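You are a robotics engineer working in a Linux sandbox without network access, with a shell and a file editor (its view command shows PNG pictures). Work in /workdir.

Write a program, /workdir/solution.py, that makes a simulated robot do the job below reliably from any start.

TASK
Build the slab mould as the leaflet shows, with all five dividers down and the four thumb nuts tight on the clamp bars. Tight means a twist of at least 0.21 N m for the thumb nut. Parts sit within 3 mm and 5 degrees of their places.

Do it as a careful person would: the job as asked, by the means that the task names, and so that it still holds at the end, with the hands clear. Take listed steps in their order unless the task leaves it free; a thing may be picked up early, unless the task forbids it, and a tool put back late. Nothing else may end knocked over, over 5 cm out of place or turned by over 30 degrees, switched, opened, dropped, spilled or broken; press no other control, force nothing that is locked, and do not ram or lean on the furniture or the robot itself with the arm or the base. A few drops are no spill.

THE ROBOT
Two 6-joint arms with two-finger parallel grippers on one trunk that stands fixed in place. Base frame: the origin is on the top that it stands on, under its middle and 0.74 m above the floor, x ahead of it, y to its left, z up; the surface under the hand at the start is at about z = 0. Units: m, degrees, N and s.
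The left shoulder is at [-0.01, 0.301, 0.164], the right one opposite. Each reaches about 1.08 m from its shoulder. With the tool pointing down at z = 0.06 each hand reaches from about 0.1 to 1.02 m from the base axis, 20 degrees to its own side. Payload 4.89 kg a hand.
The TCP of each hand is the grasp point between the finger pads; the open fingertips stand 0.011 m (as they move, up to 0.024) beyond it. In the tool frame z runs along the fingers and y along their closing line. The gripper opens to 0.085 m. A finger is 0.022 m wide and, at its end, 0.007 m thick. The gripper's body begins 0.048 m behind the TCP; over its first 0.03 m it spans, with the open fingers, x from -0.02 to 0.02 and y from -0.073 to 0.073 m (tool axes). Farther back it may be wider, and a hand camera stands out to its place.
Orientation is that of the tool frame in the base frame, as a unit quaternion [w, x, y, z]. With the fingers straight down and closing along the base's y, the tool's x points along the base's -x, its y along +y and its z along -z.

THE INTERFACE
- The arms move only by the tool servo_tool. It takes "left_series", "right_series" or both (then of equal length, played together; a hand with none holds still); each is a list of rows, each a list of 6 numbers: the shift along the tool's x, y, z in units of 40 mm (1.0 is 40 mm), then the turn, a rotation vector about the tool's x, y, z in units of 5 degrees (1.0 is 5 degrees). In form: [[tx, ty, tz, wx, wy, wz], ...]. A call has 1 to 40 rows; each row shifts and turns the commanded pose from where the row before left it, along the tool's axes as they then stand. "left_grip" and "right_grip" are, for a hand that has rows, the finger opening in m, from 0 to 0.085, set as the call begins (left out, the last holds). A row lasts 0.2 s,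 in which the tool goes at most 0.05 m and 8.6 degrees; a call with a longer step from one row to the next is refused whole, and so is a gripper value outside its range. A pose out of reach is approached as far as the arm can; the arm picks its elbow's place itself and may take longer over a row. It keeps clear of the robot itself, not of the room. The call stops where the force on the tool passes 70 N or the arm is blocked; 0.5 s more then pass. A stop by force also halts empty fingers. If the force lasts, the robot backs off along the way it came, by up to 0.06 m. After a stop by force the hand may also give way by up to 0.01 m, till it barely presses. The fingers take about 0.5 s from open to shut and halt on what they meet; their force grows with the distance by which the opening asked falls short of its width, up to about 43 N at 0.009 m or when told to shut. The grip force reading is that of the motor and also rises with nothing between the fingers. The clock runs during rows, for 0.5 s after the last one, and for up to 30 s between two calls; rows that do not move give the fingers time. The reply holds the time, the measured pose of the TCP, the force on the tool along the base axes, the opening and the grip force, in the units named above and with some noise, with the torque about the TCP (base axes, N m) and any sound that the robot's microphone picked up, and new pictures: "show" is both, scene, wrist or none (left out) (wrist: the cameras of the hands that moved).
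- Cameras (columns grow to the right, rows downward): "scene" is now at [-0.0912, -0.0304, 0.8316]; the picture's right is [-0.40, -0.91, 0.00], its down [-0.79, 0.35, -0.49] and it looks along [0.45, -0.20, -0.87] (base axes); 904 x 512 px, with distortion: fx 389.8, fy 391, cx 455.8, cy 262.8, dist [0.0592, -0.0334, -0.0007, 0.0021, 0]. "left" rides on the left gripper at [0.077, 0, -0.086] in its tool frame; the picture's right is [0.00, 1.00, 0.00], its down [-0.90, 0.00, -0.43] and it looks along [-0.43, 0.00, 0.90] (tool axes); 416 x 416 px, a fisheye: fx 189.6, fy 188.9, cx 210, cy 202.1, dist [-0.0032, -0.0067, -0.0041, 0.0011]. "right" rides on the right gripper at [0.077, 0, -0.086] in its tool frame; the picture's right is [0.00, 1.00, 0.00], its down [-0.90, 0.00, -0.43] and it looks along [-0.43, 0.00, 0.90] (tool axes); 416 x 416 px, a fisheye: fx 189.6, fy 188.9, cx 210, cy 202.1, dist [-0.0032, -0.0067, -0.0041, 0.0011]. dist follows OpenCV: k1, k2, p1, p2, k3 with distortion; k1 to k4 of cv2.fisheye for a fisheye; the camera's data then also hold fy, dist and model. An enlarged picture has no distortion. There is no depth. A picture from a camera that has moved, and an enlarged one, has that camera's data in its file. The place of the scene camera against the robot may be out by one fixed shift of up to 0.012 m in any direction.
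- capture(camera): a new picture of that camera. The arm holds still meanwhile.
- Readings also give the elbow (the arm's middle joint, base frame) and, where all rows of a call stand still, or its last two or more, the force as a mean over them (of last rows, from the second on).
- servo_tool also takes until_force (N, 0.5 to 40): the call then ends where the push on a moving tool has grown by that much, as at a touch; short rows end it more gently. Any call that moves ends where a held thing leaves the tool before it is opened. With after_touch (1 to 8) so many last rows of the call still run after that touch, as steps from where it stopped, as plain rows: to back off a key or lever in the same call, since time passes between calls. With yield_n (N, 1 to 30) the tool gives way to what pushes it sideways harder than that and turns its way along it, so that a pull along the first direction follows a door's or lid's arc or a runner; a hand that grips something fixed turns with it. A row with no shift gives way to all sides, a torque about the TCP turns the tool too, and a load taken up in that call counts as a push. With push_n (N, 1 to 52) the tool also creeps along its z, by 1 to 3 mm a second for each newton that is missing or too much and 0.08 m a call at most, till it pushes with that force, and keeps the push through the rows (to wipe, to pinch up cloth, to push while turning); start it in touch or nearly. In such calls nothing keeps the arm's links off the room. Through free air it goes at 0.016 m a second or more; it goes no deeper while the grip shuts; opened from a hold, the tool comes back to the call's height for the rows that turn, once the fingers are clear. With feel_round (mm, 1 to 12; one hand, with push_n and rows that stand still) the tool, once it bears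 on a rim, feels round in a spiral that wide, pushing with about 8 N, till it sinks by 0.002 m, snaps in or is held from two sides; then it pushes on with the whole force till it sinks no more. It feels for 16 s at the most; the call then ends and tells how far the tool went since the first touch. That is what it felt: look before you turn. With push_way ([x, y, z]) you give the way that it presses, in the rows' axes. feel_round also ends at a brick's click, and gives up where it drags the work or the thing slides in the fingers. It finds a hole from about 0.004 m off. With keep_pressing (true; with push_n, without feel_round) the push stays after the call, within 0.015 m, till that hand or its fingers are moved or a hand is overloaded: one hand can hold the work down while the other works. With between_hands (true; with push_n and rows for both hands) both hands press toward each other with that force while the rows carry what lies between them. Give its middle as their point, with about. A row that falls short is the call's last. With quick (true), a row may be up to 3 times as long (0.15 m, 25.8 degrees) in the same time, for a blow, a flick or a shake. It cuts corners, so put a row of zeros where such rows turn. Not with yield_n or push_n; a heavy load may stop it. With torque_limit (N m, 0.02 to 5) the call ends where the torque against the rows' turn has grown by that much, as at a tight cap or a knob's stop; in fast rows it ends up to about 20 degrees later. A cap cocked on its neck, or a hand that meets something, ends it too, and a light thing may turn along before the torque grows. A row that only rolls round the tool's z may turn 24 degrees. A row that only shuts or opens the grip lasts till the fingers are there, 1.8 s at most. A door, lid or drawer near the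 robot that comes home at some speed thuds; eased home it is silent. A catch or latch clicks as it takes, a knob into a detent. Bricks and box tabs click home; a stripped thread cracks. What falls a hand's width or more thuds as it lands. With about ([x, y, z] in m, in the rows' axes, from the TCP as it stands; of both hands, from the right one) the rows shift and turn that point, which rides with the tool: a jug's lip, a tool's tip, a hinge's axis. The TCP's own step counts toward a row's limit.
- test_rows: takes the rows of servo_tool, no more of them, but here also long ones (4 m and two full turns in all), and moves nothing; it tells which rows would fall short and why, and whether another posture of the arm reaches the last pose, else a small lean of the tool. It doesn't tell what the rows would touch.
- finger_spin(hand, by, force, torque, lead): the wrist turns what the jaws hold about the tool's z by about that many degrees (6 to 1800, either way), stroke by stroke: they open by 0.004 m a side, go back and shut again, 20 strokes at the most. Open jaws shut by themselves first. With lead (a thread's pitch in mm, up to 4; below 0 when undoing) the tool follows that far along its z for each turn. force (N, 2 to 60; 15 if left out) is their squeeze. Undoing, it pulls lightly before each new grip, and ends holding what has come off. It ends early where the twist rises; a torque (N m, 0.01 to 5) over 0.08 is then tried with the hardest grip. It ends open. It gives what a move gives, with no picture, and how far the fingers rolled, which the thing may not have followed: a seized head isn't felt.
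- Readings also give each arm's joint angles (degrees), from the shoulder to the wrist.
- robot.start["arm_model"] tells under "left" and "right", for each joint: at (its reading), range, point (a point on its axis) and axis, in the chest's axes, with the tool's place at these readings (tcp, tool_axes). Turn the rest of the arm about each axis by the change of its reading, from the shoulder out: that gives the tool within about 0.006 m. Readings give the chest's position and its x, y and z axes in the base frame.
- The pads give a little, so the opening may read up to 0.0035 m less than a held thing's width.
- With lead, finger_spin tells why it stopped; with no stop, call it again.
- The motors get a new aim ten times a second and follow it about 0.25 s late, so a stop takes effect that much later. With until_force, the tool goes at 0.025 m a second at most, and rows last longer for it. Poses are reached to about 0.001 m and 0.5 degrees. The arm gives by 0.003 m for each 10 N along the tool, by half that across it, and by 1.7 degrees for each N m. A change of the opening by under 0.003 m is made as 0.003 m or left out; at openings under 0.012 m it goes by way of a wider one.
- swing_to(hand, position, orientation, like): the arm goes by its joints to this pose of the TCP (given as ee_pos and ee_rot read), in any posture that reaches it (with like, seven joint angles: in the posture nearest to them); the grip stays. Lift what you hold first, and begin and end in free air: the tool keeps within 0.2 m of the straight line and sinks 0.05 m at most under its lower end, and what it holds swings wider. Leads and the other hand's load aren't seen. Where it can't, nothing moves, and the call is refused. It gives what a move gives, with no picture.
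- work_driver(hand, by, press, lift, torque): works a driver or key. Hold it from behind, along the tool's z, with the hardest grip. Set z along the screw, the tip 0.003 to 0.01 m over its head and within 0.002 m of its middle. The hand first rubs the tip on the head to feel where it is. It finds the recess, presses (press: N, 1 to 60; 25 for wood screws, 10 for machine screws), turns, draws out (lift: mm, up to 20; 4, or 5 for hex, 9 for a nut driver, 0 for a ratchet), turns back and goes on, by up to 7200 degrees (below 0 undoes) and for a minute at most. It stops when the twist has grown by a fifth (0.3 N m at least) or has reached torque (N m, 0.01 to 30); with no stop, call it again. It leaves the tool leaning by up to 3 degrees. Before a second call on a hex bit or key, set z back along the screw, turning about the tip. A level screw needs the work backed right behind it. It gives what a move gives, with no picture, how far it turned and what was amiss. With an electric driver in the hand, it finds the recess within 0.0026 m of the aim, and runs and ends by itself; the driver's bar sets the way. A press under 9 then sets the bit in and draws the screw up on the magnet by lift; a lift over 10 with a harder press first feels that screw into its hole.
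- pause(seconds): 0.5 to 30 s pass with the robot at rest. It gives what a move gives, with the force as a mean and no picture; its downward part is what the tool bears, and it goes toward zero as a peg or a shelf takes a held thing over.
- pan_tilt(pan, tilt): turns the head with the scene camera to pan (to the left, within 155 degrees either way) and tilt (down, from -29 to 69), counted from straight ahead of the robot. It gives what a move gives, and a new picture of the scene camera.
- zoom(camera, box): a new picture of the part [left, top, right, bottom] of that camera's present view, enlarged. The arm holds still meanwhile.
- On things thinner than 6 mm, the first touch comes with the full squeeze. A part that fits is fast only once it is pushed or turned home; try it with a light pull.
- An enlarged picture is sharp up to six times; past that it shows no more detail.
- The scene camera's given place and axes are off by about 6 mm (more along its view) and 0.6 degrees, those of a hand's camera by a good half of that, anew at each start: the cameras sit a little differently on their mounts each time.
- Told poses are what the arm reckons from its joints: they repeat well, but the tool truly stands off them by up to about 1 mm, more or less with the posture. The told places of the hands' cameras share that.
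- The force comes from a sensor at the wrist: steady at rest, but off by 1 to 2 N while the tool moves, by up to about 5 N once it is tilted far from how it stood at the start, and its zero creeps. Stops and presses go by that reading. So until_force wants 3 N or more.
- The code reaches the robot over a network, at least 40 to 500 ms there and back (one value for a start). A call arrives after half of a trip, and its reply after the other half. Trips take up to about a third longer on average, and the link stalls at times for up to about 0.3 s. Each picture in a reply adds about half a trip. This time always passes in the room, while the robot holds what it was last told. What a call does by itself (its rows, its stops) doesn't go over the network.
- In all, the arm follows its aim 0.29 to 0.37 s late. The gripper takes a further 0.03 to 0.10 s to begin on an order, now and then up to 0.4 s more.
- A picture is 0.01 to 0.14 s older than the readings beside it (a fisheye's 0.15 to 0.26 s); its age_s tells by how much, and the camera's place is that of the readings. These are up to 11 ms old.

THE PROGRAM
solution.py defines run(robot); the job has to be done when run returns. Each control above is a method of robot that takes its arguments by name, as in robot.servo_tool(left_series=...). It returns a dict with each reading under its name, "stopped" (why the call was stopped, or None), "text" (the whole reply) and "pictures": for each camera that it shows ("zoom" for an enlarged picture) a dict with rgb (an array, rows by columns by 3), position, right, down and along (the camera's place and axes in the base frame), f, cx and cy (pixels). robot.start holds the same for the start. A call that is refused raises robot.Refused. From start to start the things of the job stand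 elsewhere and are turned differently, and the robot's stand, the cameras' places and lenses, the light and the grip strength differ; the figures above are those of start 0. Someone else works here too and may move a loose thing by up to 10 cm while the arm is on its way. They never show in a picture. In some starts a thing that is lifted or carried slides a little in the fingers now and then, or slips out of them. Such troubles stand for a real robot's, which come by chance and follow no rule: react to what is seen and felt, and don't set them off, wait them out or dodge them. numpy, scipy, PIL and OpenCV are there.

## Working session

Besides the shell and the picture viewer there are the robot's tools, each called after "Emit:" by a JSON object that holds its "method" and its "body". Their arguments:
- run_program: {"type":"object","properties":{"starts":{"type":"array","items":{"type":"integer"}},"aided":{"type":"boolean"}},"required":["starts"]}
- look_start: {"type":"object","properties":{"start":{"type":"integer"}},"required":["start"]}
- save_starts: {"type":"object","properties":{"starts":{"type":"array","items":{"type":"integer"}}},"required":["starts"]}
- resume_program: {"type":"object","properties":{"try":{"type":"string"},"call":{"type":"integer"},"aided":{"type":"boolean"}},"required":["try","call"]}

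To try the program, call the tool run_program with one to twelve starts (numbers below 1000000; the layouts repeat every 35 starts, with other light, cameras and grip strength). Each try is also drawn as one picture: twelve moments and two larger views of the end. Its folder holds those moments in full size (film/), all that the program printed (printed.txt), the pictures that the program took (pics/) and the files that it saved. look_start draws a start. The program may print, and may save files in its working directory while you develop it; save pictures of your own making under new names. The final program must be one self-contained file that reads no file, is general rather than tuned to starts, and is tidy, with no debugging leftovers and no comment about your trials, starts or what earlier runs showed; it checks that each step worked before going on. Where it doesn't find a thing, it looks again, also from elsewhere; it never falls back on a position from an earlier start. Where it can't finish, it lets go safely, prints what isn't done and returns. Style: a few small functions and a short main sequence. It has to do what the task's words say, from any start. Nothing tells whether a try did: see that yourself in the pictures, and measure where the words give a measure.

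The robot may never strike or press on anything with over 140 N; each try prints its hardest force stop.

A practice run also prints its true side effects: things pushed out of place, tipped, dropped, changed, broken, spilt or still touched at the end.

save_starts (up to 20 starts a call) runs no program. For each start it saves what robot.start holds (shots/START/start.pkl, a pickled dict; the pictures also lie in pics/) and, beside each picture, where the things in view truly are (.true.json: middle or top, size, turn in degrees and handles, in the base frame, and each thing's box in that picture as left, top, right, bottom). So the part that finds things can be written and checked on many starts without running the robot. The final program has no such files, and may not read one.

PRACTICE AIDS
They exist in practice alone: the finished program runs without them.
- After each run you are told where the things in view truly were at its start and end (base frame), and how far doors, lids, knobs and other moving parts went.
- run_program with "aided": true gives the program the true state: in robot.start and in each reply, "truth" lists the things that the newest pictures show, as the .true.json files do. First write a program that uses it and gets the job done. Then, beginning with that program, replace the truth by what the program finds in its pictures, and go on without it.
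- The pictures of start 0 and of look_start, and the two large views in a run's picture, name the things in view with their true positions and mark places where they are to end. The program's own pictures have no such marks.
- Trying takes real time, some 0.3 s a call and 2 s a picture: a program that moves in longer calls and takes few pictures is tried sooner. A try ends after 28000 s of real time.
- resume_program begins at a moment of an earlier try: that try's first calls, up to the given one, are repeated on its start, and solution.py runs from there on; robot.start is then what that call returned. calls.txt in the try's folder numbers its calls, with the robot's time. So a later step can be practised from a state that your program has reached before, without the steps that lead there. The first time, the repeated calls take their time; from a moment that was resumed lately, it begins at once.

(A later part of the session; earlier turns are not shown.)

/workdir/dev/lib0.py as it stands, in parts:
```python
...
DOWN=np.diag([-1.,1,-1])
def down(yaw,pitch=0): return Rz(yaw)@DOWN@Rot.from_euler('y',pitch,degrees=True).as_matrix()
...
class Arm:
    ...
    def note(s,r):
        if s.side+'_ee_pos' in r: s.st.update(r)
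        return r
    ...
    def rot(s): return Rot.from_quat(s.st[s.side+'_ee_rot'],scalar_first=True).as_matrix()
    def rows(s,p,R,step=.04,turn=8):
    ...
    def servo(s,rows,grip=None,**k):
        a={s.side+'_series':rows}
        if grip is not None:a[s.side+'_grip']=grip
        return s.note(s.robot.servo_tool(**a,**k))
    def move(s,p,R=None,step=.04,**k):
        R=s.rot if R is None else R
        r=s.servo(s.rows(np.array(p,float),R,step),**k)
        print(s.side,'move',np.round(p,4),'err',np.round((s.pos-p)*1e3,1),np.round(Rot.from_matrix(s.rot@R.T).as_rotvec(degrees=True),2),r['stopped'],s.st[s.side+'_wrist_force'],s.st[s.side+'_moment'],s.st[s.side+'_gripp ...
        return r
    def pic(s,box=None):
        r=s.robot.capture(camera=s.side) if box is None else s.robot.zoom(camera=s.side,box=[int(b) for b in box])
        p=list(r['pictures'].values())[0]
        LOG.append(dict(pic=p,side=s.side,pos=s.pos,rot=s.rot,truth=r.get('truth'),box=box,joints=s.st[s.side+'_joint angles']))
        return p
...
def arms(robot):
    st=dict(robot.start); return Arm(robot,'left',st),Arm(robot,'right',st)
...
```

View /workdir/dev/m.jpg

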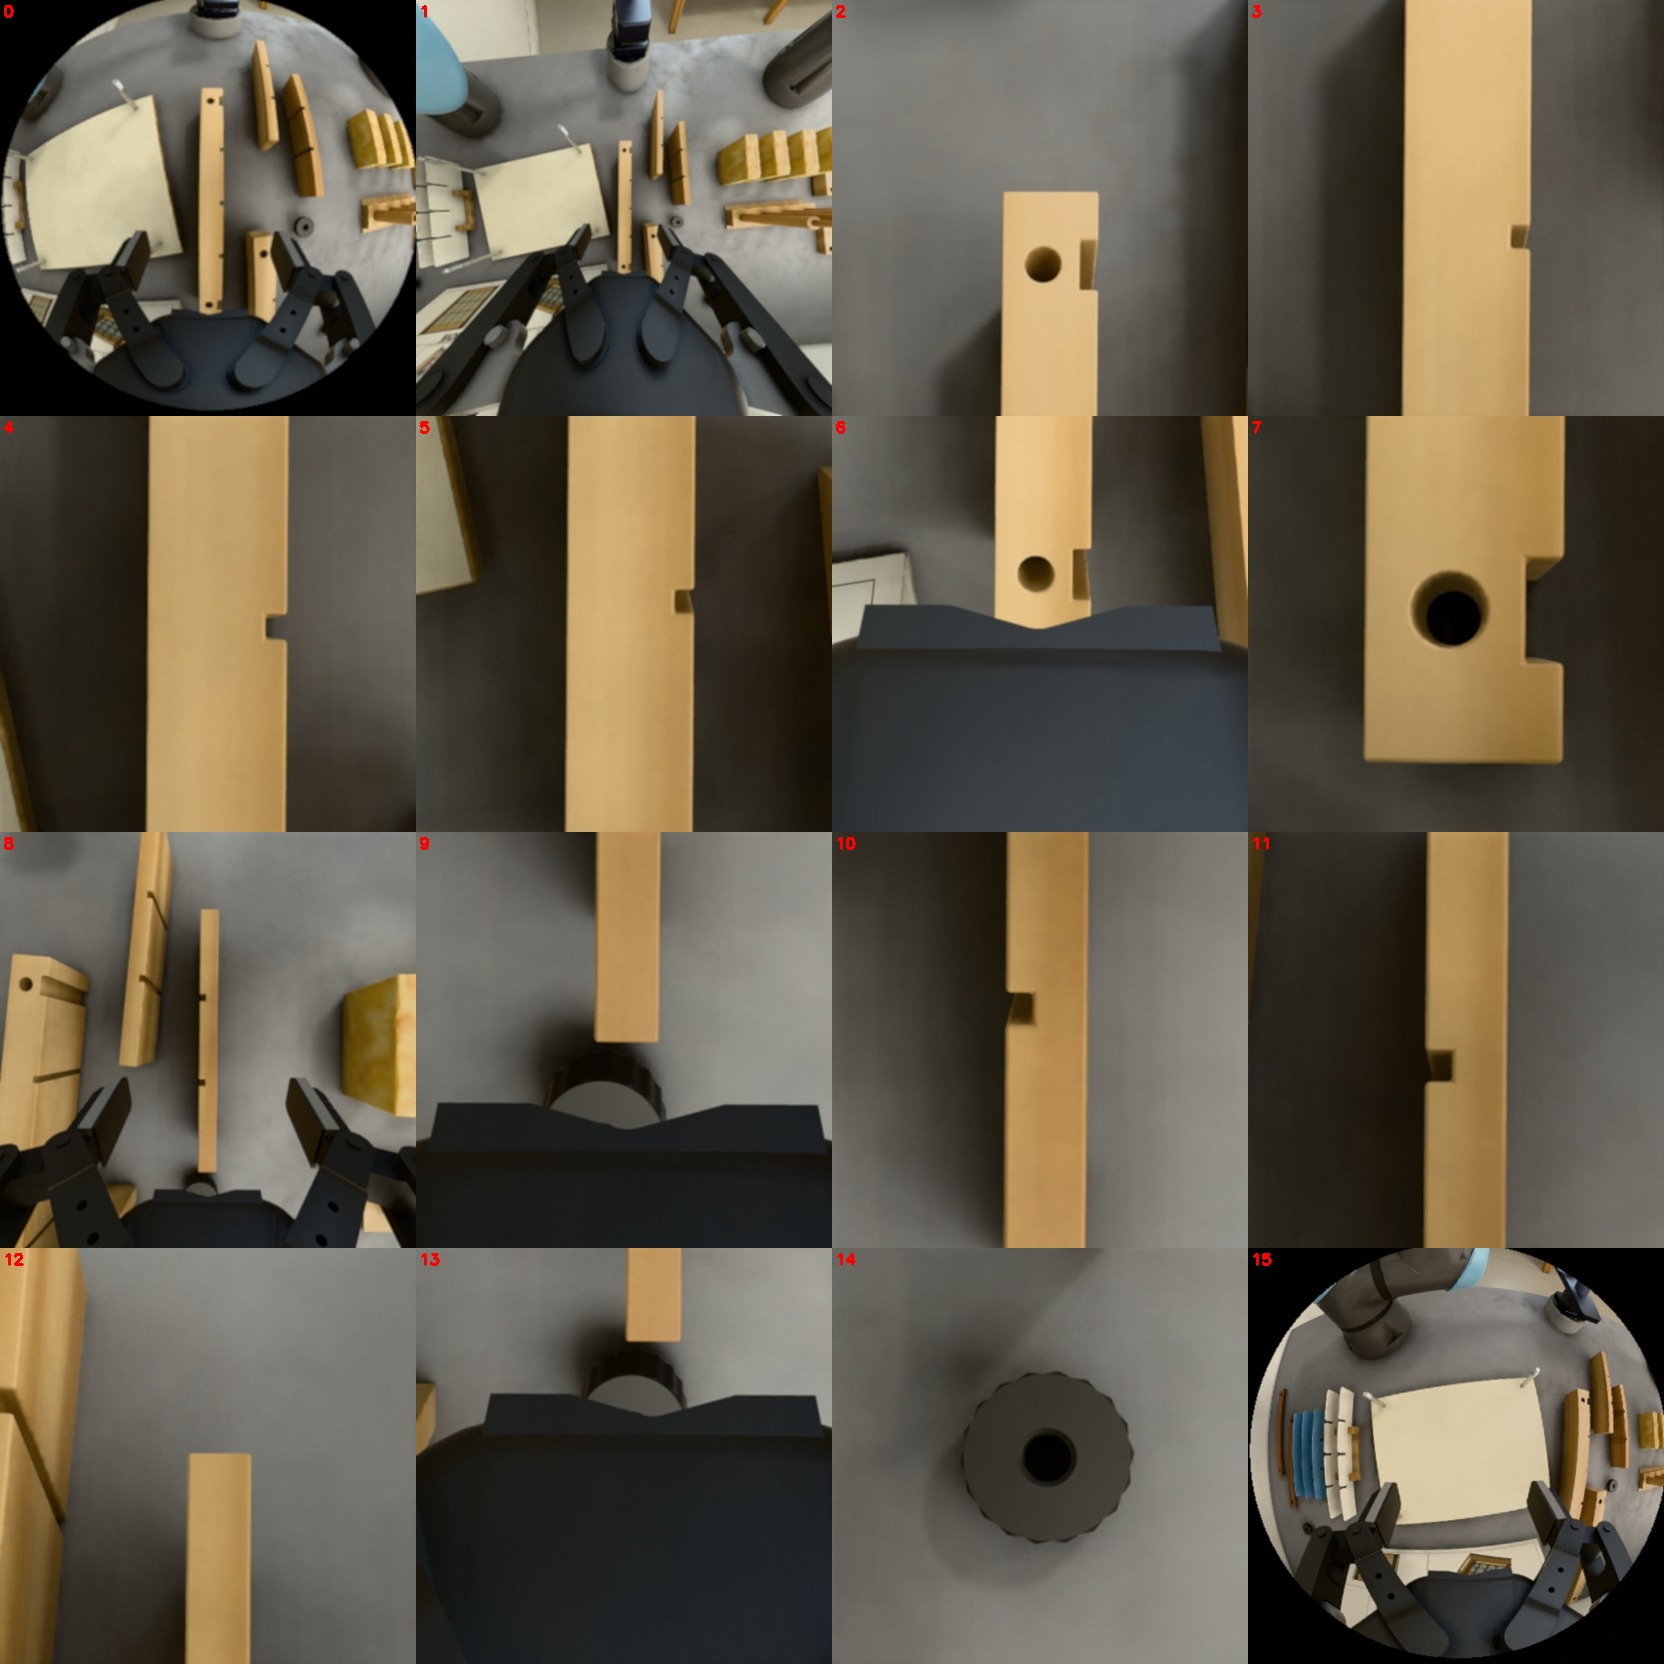

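View /workdir/dev/m2.jpg

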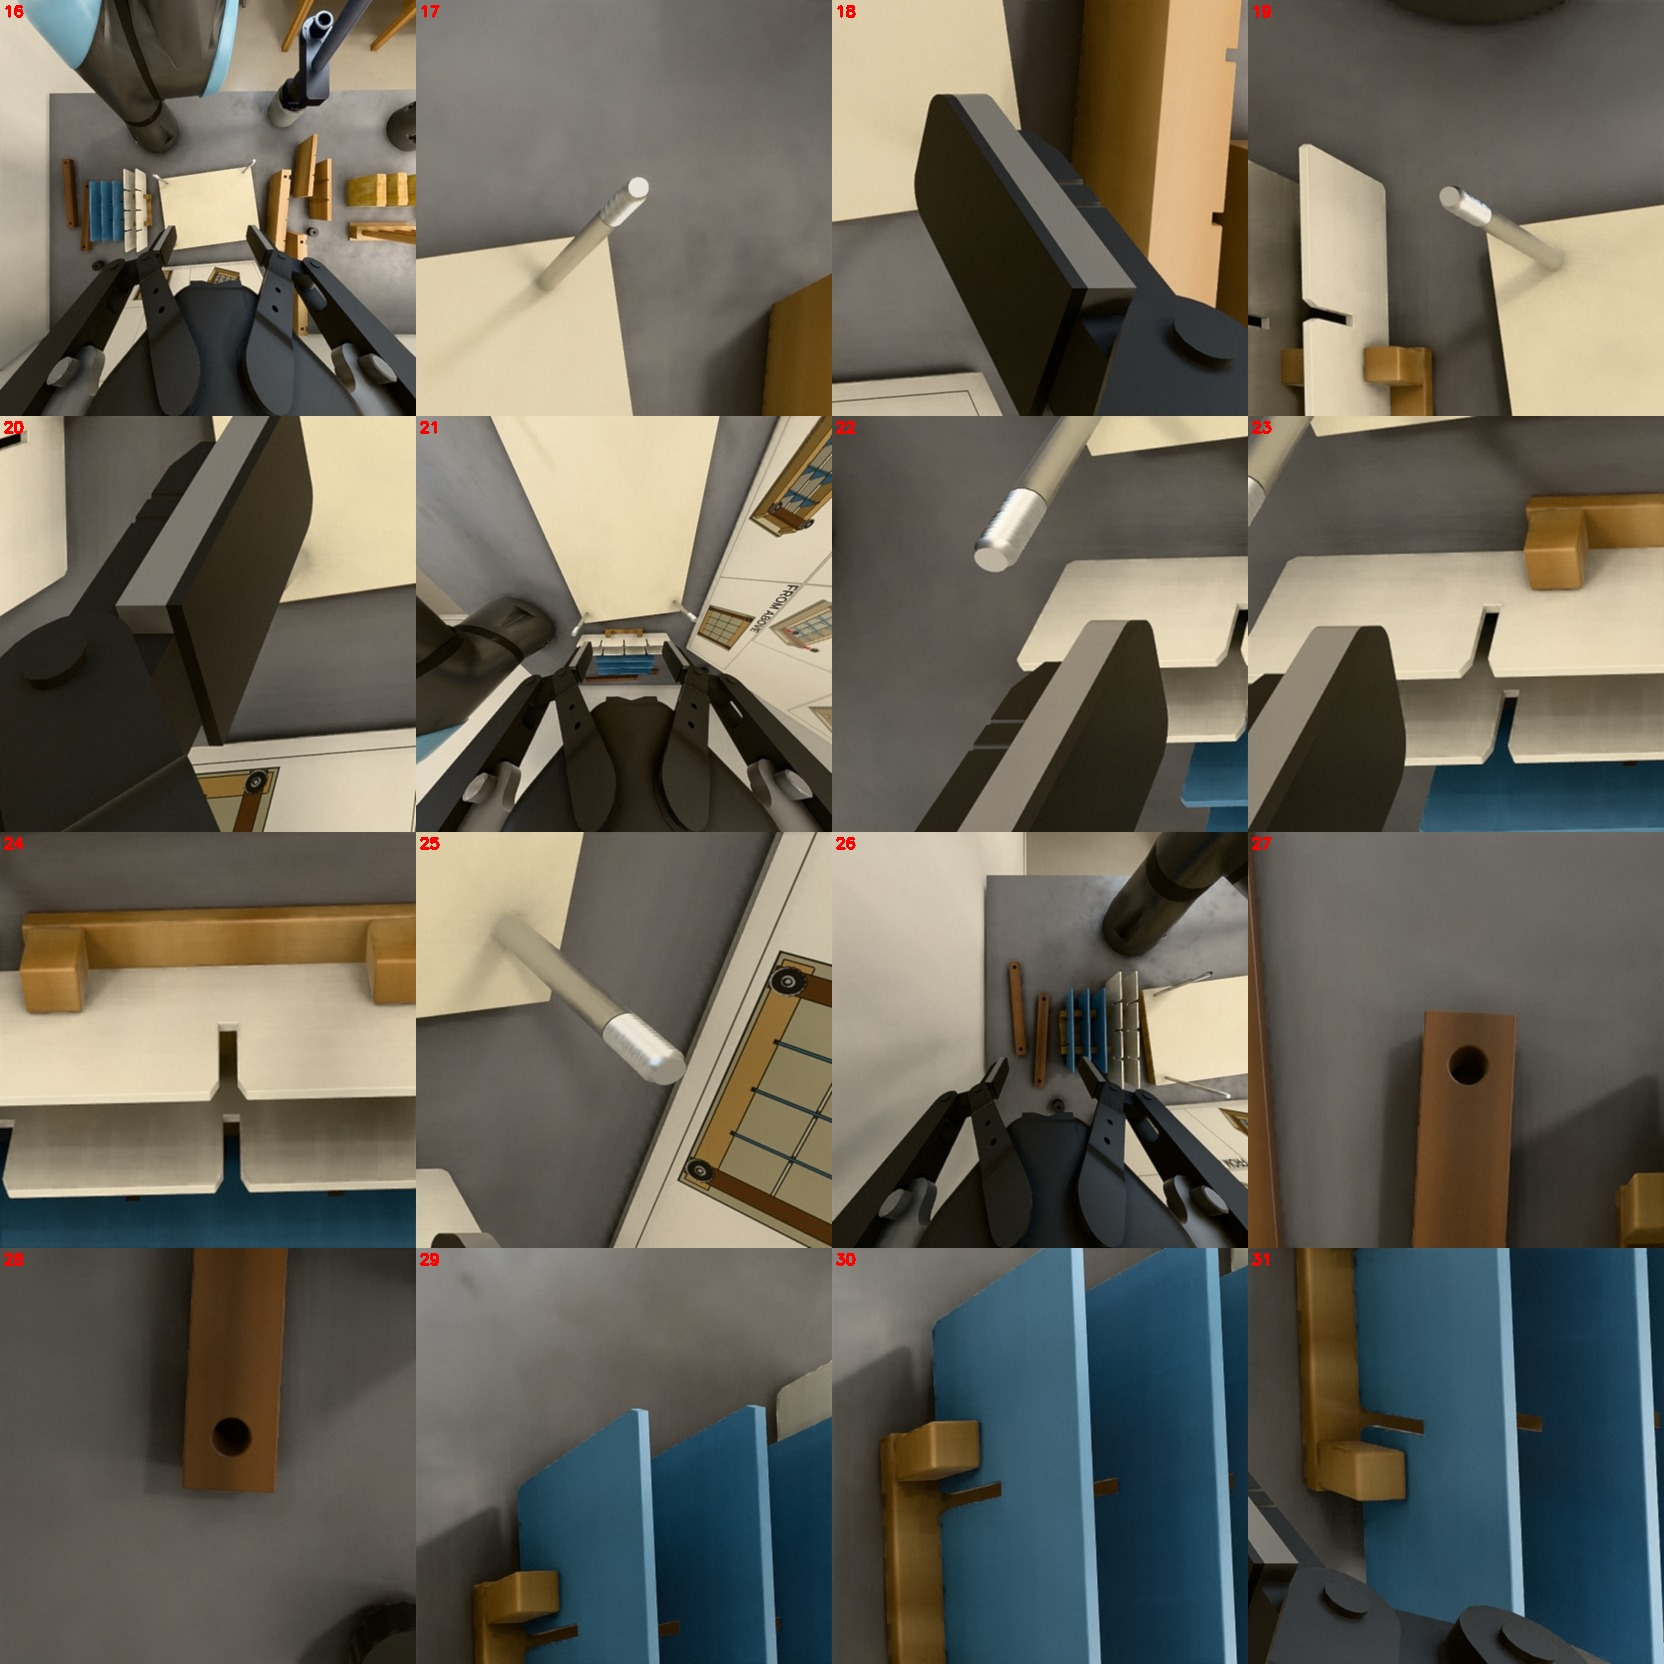

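```bash
cd /workdir; cat dev/lib0.py > solution.py; cat >> solution.py <<'E'
def camR(p): return np.array([p['right'],p['down'],p['along']]).T
def run(robot):
    L,R=arms(robot)
    M=R.rot.T@camR(robot.start['pictures']['right'])
    am=robot.start['arm_model']['right']
    print(M, R.rot.T@(robot.start['pictures']['right']['position']-R.pos))
    L.move([.35,.3,.3],down(0))
    def fine():
        p=R.pic();print('   fine',np.round(Rot.from_matrix(camR(p)@M.T@Rt.T).as_rotvec(degrees=True),3),np.round((p['position']-Rt@[.077,0,-.086]-P)*1e3,1))
    for P,yaw in(([.35,-.25,.2],20),([.3,-.15,.15],-60)):
        P=np.array(P);Rt=down(yaw)
        R.move(P,Rt);fine()
        for i in range(2):
            R.servo([[0]*6]);print(' zero row',np.round((R.pos-P)*1e3,1));fine()
        R.note(robot.pause(seconds=2));print(' pause',np.round((R.pos-P)*1e3,1));fine()
        for i in range(4):
            R.move(P,Rt);fine()
        for d in(.002,.005,.01,.03):
            P=P-[0,0,d];R.servo([[0,0,d/.04,0,0,0]]);print(' down',d,np.round((R.pos-P)*1e3,1));fine()
    def test(A,P,Rt):
        w=Rot.from_matrix(A.rot.T@Rt).as_rotvec(degrees=True)
        t=time.time();r=robot.test_rows(**{A.side+'_series':[[*map(float,A.rot.T@(P-A.pos)/.04),*map(float,w/5)]]})
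        print(A.side,P,{k:v for k,v in r.items() if k!='truth'},round(time.time()-t,2))
    test(R,np.array([.3,-.3,.06]),down(0));test(R,np.array([.16,-.45,.06]),down(0));test(R,np.array([.23,-.45,.06]),down(0));test(R,np.array([.23,-.45,.06]),down(90));test(R,np.array([.35,.28,.3]),down(0));test(L,np.array([.16,-.6,.06]),down(0));test(R,np.array([.3,-.3,.06]),down(170))
E
```

```text
(no output)
```

Emit:
{"method": "run_program", "body": {"starts": [0], "aided": true}}

```text
start 0: the program ran to its end; ended at 33 s after 56 calls; force stops 0; side effects: none; picture: runs/006_start0/film.png
truly, at the start (base frame, m): slab mould base middle [0.321, -0.245, 0.046], turned -82.0 degrees; side board middle [0.354, -0.039, 0.025], turned -5.0 degrees; end board middle [0.199, 0.049, 0.025], turned -5.0 degrees; clamp bar middle [0.346, -0.649, 0.006], turned -3.0 degrees; side board middle [0.541, 0.018, 0.025], turned 0.0 degrees; end board middle [0.27, 0.095, 0.025], turned 180.0 degrees; clamp bar middle [0.27, -0.707, 0.006], turned -176.0 degrees; long divider middle [0.326, -0.455, 0.028], turned 1.0 degrees; long divider middle [0.326, -0.488, 0.028], turned 1.0 degrees; cross divider middle [0.327, -0.521, 0.028], turned 1.0 degrees; cross divider middle [0.328, -0.554, 0.028], turned 1.0 degrees; cross divider middle [0.328, -0.587, 0.028], turned 1.0 degrees; thumb nut middle [0.604, 0.158, 0.009], turned 44.0 degrees; thumb nut middle [0.399, 0.088, 0.009], turned -107.0 degrees; thumb nut middle [0.506, -0.609, 0.009], turned -79.0 degrees; thumb nut middle [0.636, -0.641, 0.009], turned -128.0 degrees
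truly, at the end (base frame, m): slab mould base middle [0.321, -0.245, 0.046], turned -82.0 degrees; side board middle [0.354, -0.039, 0.025], turned -5.0 degrees; end board middle [0.199, 0.049, 0.025], turned -5.0 degrees; clamp bar middle [0.346, -0.649, 0.006], turned -3.0 degrees; side board middle [0.541, 0.018, 0.025], turned 0.0 degrees; end board middle [0.27, 0.095, 0.025], turned 180.0 degrees; clamp bar middle [0.27, -0.707, 0.006], turned -176.0 degrees; long divider middle [0.326, -0.455, 0.028], turned 1.0 degrees; long divider middle [0.326, -0.488, 0.028], turned 1.0 degrees; cross divider middle [0.327, -0.521, 0.028], turned 1.0 degrees; cross divider middle [0.328, -0.554, 0.028], turned 1.0 degrees; cross divider middle [0.328, -0.587, 0.028], turned 1.0 degrees; thumb nut middle [0.604, 0.158, 0.009], turned 44.0 degrees; thumb nut middle [0.399, 0.088, 0.009], turned -107.0 degrees; thumb nut middle [0.506, -0.609, 0.009], turned -79.0 degrees; thumb nut middle [0.636, -0.641, 0.009], turned -128.0 degrees
.45  0.06] {'stopped': None, 'text': "right hand would fall short: row 1 (row 1: the arm would meet the robot's body; short by 0.137 m and 27.0 degrees; no clear posture reaches the last pose from here; it does with the tool turned by [0.0, 15.0, 0.0] degrees about the base axes)", 'right hand would fall short': "row 1 (row 1: the arm would meet the robot's body; short by 0.137 m and 27.0 degrees; no clear posture reaches the last pose from here; it does with the tool turned by [0.0, 15.0, 0.0] degrees about the base axes)", 'pictures': {}} 0.47
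right [ 0.23 -0.45  0.06] {'stopped': None, 'text': "right hand would fall short: row 1 (row 1: the arm would meet the robot's body; short by 0.102 m and 50.0 degrees; no clear posture reaches the last pose from here; it does with the tool turned by [0.0, 15.0, 0.0] degrees about the base axes)", 'right hand would fall short': "row 1 (row 1: the arm would meet the robot's body; short by 0.102 m and 50.0 degrees; no clear posture reaches the last pose from here; it does with the tool turned by [0.0, 15.0, 0.0] degrees about the base axes)", 'pictures': {}} 0.16
right [0.35 0.28 0.3 ] {'stopped': None, 'text': 'right hand would fall short: row 1 (row 1: the arm would meet the other arm; short by 0.067 m and 8.0 degrees; no clear posture reaches the last pose from here; it does with the tool turned by [21.0, 21.0, 0.0] degrees about the base axes)', 'right hand would fall short': 'row 1 (row 1: the arm would meet the other arm; short by 0.067 m and 8.0 degrees; no clear posture reaches the last pose from here; it does with the tool turned by [21.0, 21.0, 0.0] degrees about the base axes)', 'pictures': {}} 0.12
left [ 0.16 -0.6   0.06] {'stopped': None, 'text': 'left hand would fall short: row 1 (row 1: the arm would meet the other arm; short by 0.588 m and 0.0 degrees; no clear posture reaches the last pose from here)', 'left hand would fall short': 'row 1 (row 1: the arm would meet the other arm; short by 0.588 m and 0.0 degrees; no clear posture reaches the last pose from here)', 'pictures': {}} 0.33
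right [ 0.3  -0.3   0.06] {'stopped': None, 'text': 'right hand would fall short: row 1 (row 1: joint 6 at its end (1 is at the shoulder); short by 0.016 m and 15.0 degrees; another posture of the arm reaches the last pose)', 'right hand would fall short': 'row 1 (row 1: joint 6 at its end (1 is at the shoulder); short by 0.016 m and 15.0 degrees; another posture of the arm reaches the last pose)', 'pictures': {}} 0.12
```

```bash
cd /workdir; cat runs/006*/printed.txt
```

```text
[[-1.70000140e-03 -9.02799934e-01 -4.29996946e-01]
 [ 1.00000140e+00 -1.36559987e-03 -1.05439389e-03]
 [ 3.99998600e-04 -4.29999934e-01  9.02803054e-01]] [ 0.07719882  0.0005842  -0.08510118]
left move [0.35 0.3  0.3 ] err [-0.9 -0.4  0.1] [-0.11 -0.11  0.  ] None [0.7, 0.1, 0.4] [0.0, 0.11, 0.0] 0.0852 2.8
right move [ 0.35 -0.25  0.2 ] err [-0.3 -0.5  0.3] [-0.21 -0.15 -0.19] None [-0.1, -0.2, 0.3] [0.06, -0.03, 0.0] 0.0852 5.1
   fine [-0.059 -0.128 -0.144] [-0.6  0.5 -0.7]
 zero row [-0.4 -0.4  0.1]
   fine [ 0.055 -0.111 -0.158] [-0.7  0.5 -0.9]
 zero row [-0.4 -0.4  0.1]
   fine [ 0.045 -0.112 -0.153] [-0.7  0.5 -0.9]
 pause [-0.4 -0.4  0.1]
   fine [ 0.048 -0.107 -0.154] [-0.7  0.5 -0.9]
right move [ 0.35 -0.25  0.2 ] err [ 0.8  0.1 -0.3] [-0.21  0.54  0.28] None [0.4, -0.6, 0.4] [0.1, 0.04, 0.0] 0.0852 10.8
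   fine [-0.211  0.55   0.346] [ 1.6  0.7 -0.1]
right move [ 0.35 -0.25  0.2 ] err [-0.1  0.6 -0.1] [ 0.04 -0.23 -0.19] None [0.4, -0.1, 0.1] [0.04, 0.04, 0.0] 0.0852 11.8
   fine [ 0.061 -0.142 -0.156] [-0.6  1.4 -1. ]
right move [ 0.35 -0.25  0.2 ] err [-0.7 -0.4 -0.1] [ 0.04 -0.23 -0.19] None [0.2, 0.0, -0.4] [0.02, 0.03, 0.0] 0.0852 12.8
   fine [ 0.07  -0.117 -0.149] [-0.9  0.4 -1. ]
right move [ 0.35 -0.25  0.2 ] err [ 0.4 -0.8  0.8] [ 0.04 -0.23  0.28] None [0.4, 0.0, 0.2] [0.01, 0.06, -0.01] 0.0852 13.7
   fine [ 0.076 -0.113  0.339] [ 0.3 -0.7 -0.1]
 down 0.002 [0.9 0.3 0.7]
   fine [ 0.071 -0.134  0.359] [ 0.7  0.1 -0.1]
 down 0.005 [0.5 0.  0.2]
   fine [ 0.055 -0.089  0.362] [-0.   0.2 -0.7]
 down 0.01 [0.5 0.  0.5]
   fine [ 0.068 -0.101  0.346] [ 0.5  0.2 -0.2]
 down 0.03 [ 0.2 -0.1  0.2]
   fine [0.05  0.075 0.348] [ 0.5  0.1 -0.6]
right move [ 0.3  -0.15  0.15] err [-0.2  0.   0.9] [-0.26  0.02 -0.26] None [0.3, 0.4, 0.3] [-0.02, 0.02, 0.0] 0.0852 20.5
   fine [-0.258  0.078 -0.069] [ 0.1  0.8 -0.1]
 zero row [0.1 0.  0.8]
   fine [-0.221  0.093  0.034] [ 0.2  0.6 -0.1]
 zero row [0.1 0.  0.8]
   fine [-0.222  0.091  0.036] [ 0.2  0.6 -0.1]
 pause [0.1 0.  0.8]
   fine [-0.222  0.091  0.036] [ 0.2  0.6 -0.1]
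right move [ 0.3  -0.15  0.15] err [ 0.3  0.  -0.4] [-0.1   0.06 -0.  ] None [0.4, 0.6, 0.3] [-0.05, 0.04, 0.02] 0.0852 26.1
   fine [-0.225  0.085  0.025] [ 0.2  0.6 -1. ]
right move [ 0.3  -0.15  0.15] err [ 0.3 -0.1 -0.4] [ 0.3  -0.17 -0.  ] None [-0.2, 0.5, 0.5] [-0.05, -0.04, 0.0] 0.0852 27.0
   fine [ 0.26  -0.146  0.035] [-0.2 -0.2 -0.8]
right move [ 0.3  -0.15  0.15] err [-0.9  0.5  0.5] [-0.1   0.06 -0.  ] None [-0.5, 0.3, 0.4] [-0.02, -0.1, 0.0] 0.0852 28.0
   fine [-0.22   0.065  0.023] [-1.1  0.9 -0.3]
right move [ 0.3  -0.15  0.15] err [ 0.2  0.1 -0.4] [-0.1   0.06 -0.  ] None [-0.5, 0.1, 0.0] [0.02, -0.08, 0.0] 0.0852 28.9
   fine [-0.192  0.08   0.019] [ 0.3  0.6 -1.3]
 down 0.002 [ 0.1  0.  -0.4]
   fine [-0.197  0.087  0.031] [ 0.1  0.6 -1.1]
 down 0.005 [ 0.2 -0.2 -0.1]
   fine [-0.199  0.098  0.036] [ 0.3  0.5 -0.9]
 down 0.01 [ 0.  -0.9  0.1]
   fine [-0.199  0.083  0.02 ] [ 0.  -0.2 -0.9]
 down 0.03 [ 0.3 -0.6 -0.2]
   fine [-0.212  0.097  0.01 ] [ 0.4 -0.1 -1.1]
right [ 0.3  -0.3   0.06] {'stopped': None, 'text': 'every row is in reach', 'every row is in reach': '', 'pictures': {}} 0.09
right [ 0.16 -0.45  0.06] {'stopped': None, 'text': "right hand would fall short: row 1 (row 1: the arm would meet the robot's body; short by 0.176 m and 32.0 degrees; no clear posture reaches the last pose from here)", 'right hand would fall short': "row 1 (row 1: the arm would meet the robot's body; short by 0.176 m and 32.0 degrees; no clear posture reaches the last pose from here)", 'pictures': {}} 0.15
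right [ 0.23 -0.45  0.06] {'stopped': None, 'text': "right hand would fall short: row 1 (row 1: the arm would meet the robot's body; short by 0.137 m and 27.0 degrees; no clear posture reaches the last pose from here; it does with the tool turned by [0.0, 15.0, 0.0] degrees about the base axes)", 'right hand would fall short': "row 1 (row 1: the arm would meet the robot's body; short by 0.137 m and 27.0 degrees; no clear posture reaches the last pose from here; it does with the tool turned by [0.0, 15.0, 0.0] degrees about the base axes)", 'pictures': {}} 0.47
right [ 0.23 -0.45  0.06] {'stopped': None, 'text': "right hand would fall short: row 1 (row 1: the arm would meet the robot's body; short by 0.102 m and 50.0 degrees; no clear posture reaches the last pose from here; it does with the tool turned by [0.0, 15.0, 0.0] degrees about the base axes)", 'right hand would fall short': "row 1 (row 1: the arm would meet the robot's body; short by 0.102 m and 50.0 degrees; no clear posture reaches the last pose from here; it does with the tool turned by [0.0, 15.0, 0.0] degrees about the base axes)", 'pictures': {}} 0.16
right [0.35 0.28 0.3 ] {'stopped': None, 'text': 'right hand would fall short: row 1 (row 1: the arm would meet the other arm; short by 0.067 m and 8.0 degrees; no clear posture reaches the last pose from here; it does with the tool turned by [21.0, 21.0, 0.0] degrees about the base axes)', 'right hand would fall short': 'row 1 (row 1: the arm would meet the other arm; short by 0.067 m and 8.0 degrees; no clear posture reaches the last pose from here; it does with the tool turned by [21.0, 21.0, 0.0] degrees about the base axes)', 'pictures': {}} 0.12
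left [ 0.16 -0.6   0.06] {'stopped': None, 'text': 'left hand would fall short: row 1 (row 1: the arm would meet the other arm; short by 0.588 m and 0.0 degrees; no clear posture reaches the last pose from here)', 'left hand would fall short': 'row 1 (row 1: the arm would meet the other arm; short by 0.588 m and 0.0 degrees; no clear posture reaches the last pose from here)', 'pictures': {}} 0.33
right [ 0.3  -0.3   0.06] {'stopped': None, 'text': 'right hand would fall short: row 1 (row 1: joint 6 at its end (1 is at the shoulder); short by 0.016 m and 15.0 degrees; another posture of the arm reaches the last pose)', 'right hand would fall short': 'row 1 (row 1: joint 6 at its end (1 is at the shoulder); short by 0.016 m and 15.0 degrees; another posture of the arm reaches the last pose)', 'pictures': {}} 0.12
```

```bash
cd /workdir; cat dev/lib0.py > solution.py; cat >> solution.py <<'E'
def camR(p): return np.array([p['right'],p['down'],p['along']]).T
def run(robot):
    L,R=arms(robot)
    L.move([.35,.3,.3],down(0))
    R.move([.35,-.2,.2],down(0));R.servo([[0]*6]*3)
    p0=R.pic();P0=R.pos
    out=[];cmd=np.zeros(6)
    for ax,st in((5,.08/5),(3,.08/5),(1,.0002/.04),(0,.0002/.04)):
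        for sg in [1]*12+[-1]*16+[1]*4:
            row=[0.]*6;row[ax]=sg*st;cmd+=row
            R.servo([row]);p=R.pic()
            w=DOWN@Rot.from_matrix(camR(p)@camR(p0).T).as_rotvec(degrees=True)
            out.append([*cmd[:3]*40,*cmd[3:]*5,*DOWN@(R.pos-P0)*1e3,*w,*R.st['right_joint angles']])
    np.save('sweep.npy',out)
E
python3 -c "import matplotlib; print(matplotlib.__version__)"
```

```text
Traceback (most recent call last):
  File "<string>", line 1, in <module>
    import matplotlib; print(matplotlib.__version__)
    ^^^^^^^^^^^^^^^^^
ModuleNotFoundError: No module named 'matplotlib'
```

Emit:
{"method": "run_program", "body": {"starts": [0]}}

```text
start 0: the program ran to its end; ended at 130 s after 260 calls; force stops 0; side effects: none; picture: runs/007_start0/film.png
truly, at the start (base frame, m): slab mould base middle [0.321, -0.245, 0.046], turned -82.0 degrees; side board middle [0.354, -0.039, 0.025], turned -5.0 degrees; end board middle [0.199, 0.049, 0.025], turned -5.0 degrees; clamp bar middle [0.346, -0.649, 0.006], turned -3.0 degrees; side board middle [0.541, 0.018, 0.025], turned 0.0 degrees; end board middle [0.27, 0.095, 0.025], turned 180.0 degrees; clamp bar middle [0.27, -0.707, 0.006], turned -176.0 degrees; long divider middle [0.326, -0.455, 0.028], turned 1.0 degrees; long divider middle [0.326, -0.488, 0.028], turned 1.0 degrees; cross divider middle [0.327, -0.521, 0.028], turned 1.0 degrees; cross divider middle [0.328, -0.554, 0.028], turned 1.0 degrees; cross divider middle [0.328, -0.587, 0.028], turned 1.0 degrees; thumb nut middle [0.604, 0.158, 0.009], turned 44.0 degrees; thumb nut middle [0.399, 0.088, 0.009], turned -107.0 degrees; thumb nut middle [0.506, -0.609, 0.009], turned -79.0 degrees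; thumb nut middle [0.636, -0.641, 0.009], turned -128.0 degrees
truly, at the end (base frame, m): slab mould base middle [0.321, -0.245, 0.046], turned -82.0 degrees; side board middle [0.354, -0.039, 0.025], turned -5.0 degrees; end board middle [0.199, 0.049, 0.025], turned -5.0 degrees; clamp bar middle [0.346, -0.649, 0.006], turned -3.0 degrees; side board middle [0.541, 0.018, 0.025], turned 0.0 degrees; end board middle [0.27, 0.095, 0.025], turned 180.0 degrees; clamp bar middle [0.27, -0.707, 0.006], turned -176.0 degrees; long divider middle [0.326, -0.455, 0.028], turned 1.0 degrees; long divider middle [0.326, -0.488, 0.028], turned 1.0 degrees; cross divider middle [0.327, -0.521, 0.028], turned 1.0 degrees; cross divider middle [0.328, -0.554, 0.028], turned 1.0 degrees; cross divider middle [0.328, -0.587, 0.028], turned 1.0 degrees; thumb nut middle [0.604, 0.158, 0.009], turned 44.0 degrees; thumb nut middle [0.399, 0.088, 0.009], turned -107.0 degrees; thumb nut middle [0.506, -0.609, 0.009], turned -79.0 degrees; thumb nut middle [0.636, -0.641, 0.009], turned -128.0 degrees
left move [0.35 0.3  0.3 ] err [-0.9 -0.4  0.1] [-0.11 -0.11  0.  ] None [0.7, 0.1, 0.4] [0.0, 0.11, 0.0] 0.0852 2.8
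right move [ 0.35 -0.2   0.2 ] err [-0.1  0.1  0. ] [-0.46  0.    0.  ] None [0.5, -0.7, 0.4] [0.11, 0.03, 0.0] 0.0852 5.3
```

```bash
cd /workdir; python3 -c "
import numpy as np,glob
np.set_printoptions(linewidth=250,suppress=True,precision=2)
o=np.load(glob.glob('runs/007*/sweep.npy')[0])
for k,ax in enumerate((5,3,1,0)):
    s=o[k*32:k*32+32]
    print('axis',ax);print(' cmd',s[:,ax])
    for j in range(6):
        if np.ptp(s[:,6+j])>(.25 if j<3 else .06): print(' got',j,s[:,6+j])
"
```

```text
axis 5
 cmd [ 0.08  0.16  0.24  0.32  0.4   0.48  0.56  0.64  0.72  0.8   0.88  0.96  0.88  0.8   0.72  0.64  0.56  0.48  0.4   0.32  0.24  0.16  0.08  0.   -0.08 -0.16 -0.24 -0.32 -0.24 -0.16 -0.08  0.  ]
 got 5 [-0.   -0.    0.5   0.49  0.49  0.49  0.49  0.49  1.    0.99  0.99  0.99  0.99  0.99  0.99  0.99  0.47  0.49  0.49  0.49  0.49  0.49  0.49 -0.02 -0.01 -0.01 -0.01 -0.01 -0.01 -0.01 -0.01 -0.01]
axis 3
 cmd [ 0.08  0.16  0.24  0.32  0.4   0.48  0.56  0.64  0.72  0.8   0.88  0.96  0.88  0.8   0.72  0.64  0.56  0.48  0.4   0.32  0.24  0.16  0.08  0.   -0.08 -0.16 -0.24 -0.32 -0.24 -0.16 -0.08  0.  ]
 got 1 [-0.1 -0.1 -0.1 -0.1 -0.1  0.   0.   0.   0.   0.   0.   0.3  0.2  0.   0.1  0.1  0.   0.1  0.1  0.1  0.   0.   0.   0.   0.   0.   0.  -0.1 -0.1 -0.1 -0.1  0. ]
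 got 2 [0.2 0.2 0.2 0.2 0.2 0.1 0.2 0.2 0.2 0.2 0.2 0.1 0.2 0.3 0.2 0.2 0.2 0.3 0.3 0.3 0.4 0.3 0.3 0.3 0.3 0.3 0.3 0.3 0.3 0.3 0.4 0.4]
 got 3 [ 0.01  0.01  0.01  0.01  0.01  0.48  0.46  0.46  0.47  0.46  0.47  1.11  1.13  0.66  0.66  0.66  0.46  0.46  0.46  0.46 -0.01  0.01  0.01  0.01  0.01  0.01  0.01 -0.46 -0.45 -0.45 -0.02  0.01]
 got 4 [-0.01 -0.01 -0.01 -0.02 -0.01  0.19  0.2   0.19  0.2   0.2   0.2  -0.08 -0.07 -0.26 -0.27 -0.27  0.2   0.2   0.2   0.2  -0.01 -0.01 -0.01 -0.01 -0.01 -0.01 -0.01 -0.21 -0.21 -0.21 -0.04 -0.02]
axis 1
 cmd [ 0.2  0.4  0.6  0.8  1.   1.2  1.4  1.6  1.8  2.   2.2  2.4  2.2  2.   1.8  1.6  1.4  1.2  1.   0.8  0.6  0.4  0.2 -0.  -0.2 -0.4 -0.6 -0.8 -0.6 -0.4 -0.2 -0. ]
 got 0 [-0.1 -0.2 -0.1 -0.1 -0.1 -0.8 -0.8 -0.8 -0.8  0.   0.   0.   0.   0.   0.2  0.4  0.3  0.4 -0.5 -0.5 -0.4 -0.4 -0.4 -0.4 -0.4  0.3  0.2  0.2  0.2  0.2  0.2  0. ]
 got 1 [ 0.   0.   0.   0.   0.   1.   1.   1.   1.   2.3  2.2  2.2  2.2  2.2  1.8  1.5  1.5  1.5  0.9  0.9 -0.1  0.   0.   0.   0.  -0.8 -0.8 -0.8 -0.8 -0.8 -0.8  0.2]
 got 2 [ 0.4  0.4  0.4  0.4  0.4  0.6  0.6  0.6  0.6  0.5  0.5  0.5  0.5  0.5  0.8  0.8  0.8  0.8  0.6  0.6 -0.5 -0.5 -0.5 -0.5 -0.5 -0.3 -0.3 -0.3 -0.3 -0.3 -0.3 -0.1]
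axis 0
 cmd [ 0.2  0.4  0.6  0.8  1.   1.2  1.4  1.6  1.8  2.   2.2  2.4  2.2  2.   1.8  1.6  1.4  1.2  1.   0.8  0.6  0.4  0.2 -0.  -0.2 -0.4 -0.6 -0.8 -0.6 -0.4 -0.2 -0. ]
 got 0 [ 0.   0.   0.   1.2  1.1  1.1  1.1  1.1  1.1  2.   1.9  2.   2.   1.9  2.   1.2  1.2  1.2  1.2  1.2  1.2 -0.4 -0.3 -0.3 -0.3 -0.3 -0.9 -0.9 -0.9 -0.9 -0.3 -0.3]
 got 1 [ 0.1  0.2  0.2 -0.5 -0.5 -0.5 -0.5 -0.5 -0.5  0.   0.   0.   0.   0.   0.  -0.5 -0.5 -0.5 -0.5 -0.5 -0.5  0.2  0.1  0.1  0.1  0.1 -0.5 -0.5 -0.5 -0.5  0.   0. ]
 got 2 [-0.1 -0.1 -0.1 -0.1 -0.1 -0.1 -0.1 -0.1 -0.1 -0.3 -0.3 -0.3 -0.3 -0.3 -0.3  0.   0.   0.   0.   0.   0.  -0.1 -0.1 -0.1 -0.1 -0.1 -0.1 -0.1 -0.1 -0.1  0.1  0. ]
```

```bash
cd /workdir; cat dev/lib0.py > solution.py; cat >> solution.py <<'E'
def camR(p): return np.array([p['right'],p['down'],p['along']]).T
def run(robot):
    L,R=arms(robot)
    L.move([.35,.3,.3],down(0))
    rng=np.random.default_rng(0)
    out=[]
    def do(rows,**k):
        R.servo(rows,**k);a=R.pos;j=R.st['right_joint angles'];R.note(robot.pause(seconds=.5));p=R.pic()
        out.append(dict(rows=rows,pos=R.pos,pos0=a,j0=j,cam=camR(p),cp=p['position'],j=R.st['right_joint angles'],k=k))
    do([[0]*6])
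    for i in range(22):
        do(R.rows(np.array([.35,-.25,.25])+rng.uniform(-.05,.05,3),Rot.from_rotvec(rng.uniform(-8,8,3),degrees=True).as_matrix()@DOWN))
    for i in range(30):
        do([[*map(float,rng.uniform(-1.5,1.5,3)/40),*map(float,rng.uniform(-.6,.6,3)/5)]])
    for i in range(10):
        do([[*map(float,rng.uniform(-1.5,1.5,3)/40),*map(float,rng.uniform(-.6,.6,3)/5)]],until_force=10)
    pickle.dump((out,robot.start),open('o.pkl','wb'))
E
cat > dev/kin.py <<'E'
import numpy as np
from scipy.spatial.transform import Rotation as Rot
J=[0,1,3,4,5,6]
def fk(m,q):
    R=np.eye(3);t=np.zeros(3);ax=[];pt=[]
    for k,j in enumerate(J):
        a=np.array(m['axis'][j]);a=a/np.linalg.norm(a);p=np.array(m['point'][j])
        ax.append(R@a);pt.append(R@p+t)
        Q=Rot.from_rotvec(a*np.radians(q[k]-m['at'][j])).as_matrix()
        t=t+R@(p-Q@p);R=R@Q
    P=R@m['tcp']+t
    Jac=np.array([np.r_[np.cross(a,P-p),a] for a,p in zip(ax,pt)]).T
    return P+[0,0,.164],R@np.array(m['tool_axes']).T,Jac
def ik(m,q,P,R):
    q=np.array(q,float)
    for i in range(20):
        p,r,Jac=fk(m,q)
        q+=np.degrees(np.linalg.solve(Jac,np.r_[P-p,Rot.from_matrix(R@r.T).as_rotvec()]))
    return q
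E
```

```text
(no output)
```

Emit:
{"method": "run_program", "body": {"starts": [0], "aided": true}}

```text
start 0: the program ran to its end; ended at 139 s after 190 calls; force stops 0; side effects: none; picture: runs/008_start0/film.png
truly, at the start (base frame, m): slab mould base middle [0.321, -0.245, 0.046], turned -82.0 degrees; side board middle [0.354, -0.039, 0.025], turned -5.0 degrees; end board middle [0.199, 0.049, 0.025], turned -5.0 degrees; clamp bar middle [0.346, -0.649, 0.006], turned -3.0 degrees; side board middle [0.541, 0.018, 0.025], turned 0.0 degrees; end board middle [0.27, 0.095, 0.025], turned 180.0 degrees; clamp bar middle [0.27, -0.707, 0.006], turned -176.0 degrees; long divider middle [0.326, -0.455, 0.028], turned 1.0 degrees; long divider middle [0.326, -0.488, 0.028], turned 1.0 degrees; cross divider middle [0.327, -0.521, 0.028], turned 1.0 degrees; cross divider middle [0.328, -0.554, 0.028], turned 1.0 degrees; cross divider middle [0.328, -0.587, 0.028], turned 1.0 degrees; thumb nut middle [0.604, 0.158, 0.009], turned 44.0 degrees; thumb nut middle [0.399, 0.088, 0.009], turned -107.0 degrees; thumb nut middle [0.506, -0.609, 0.009], turned -79.0 degrees; thumb nut middle [0.636, -0.641, 0.009], turned -128.0 degrees
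truly, at the end (base frame, m): slab mould base middle [0.321, -0.245, 0.046], turned -82.0 degrees; side board middle [0.354, -0.039, 0.025], turned -5.0 degrees; end board middle [0.199, 0.049, 0.025], turned -5.0 degrees; clamp bar middle [0.346, -0.649, 0.006], turned -3.0 degrees; side board middle [0.541, 0.018, 0.025], turned 0.0 degrees; end board middle [0.27, 0.095, 0.025], turned 180.0 degrees; clamp bar middle [0.27, -0.707, 0.006], turned -176.0 degrees; long divider middle [0.326, -0.455, 0.028], turned 1.0 degrees; long divider middle [0.326, -0.488, 0.028], turned 1.0 degrees; cross divider middle [0.327, -0.521, 0.028], turned 1.0 degrees; cross divider middle [0.328, -0.554, 0.028], turned 1.0 degrees; cross divider middle [0.328, -0.587, 0.028], turned 1.0 degrees; thumb nut middle [0.604, 0.158, 0.009], turned 44.0 degrees; thumb nut middle [0.399, 0.088, 0.009], turned -107.0 degrees; thumb nut middle [0.506, -0.609, 0.009], turned -79.0 degrees; thumb nut middle [0.636, -0.641, 0.009], turned -128.0 degrees
left move [0.35 0.3  0.3 ] err [-0.9 -0.4  0.1] [-0.11 -0.11  0.  ] None [0.7, 0.1, 0.4] [0.0, 0.11, 0.0] 0.0852 2.8
```

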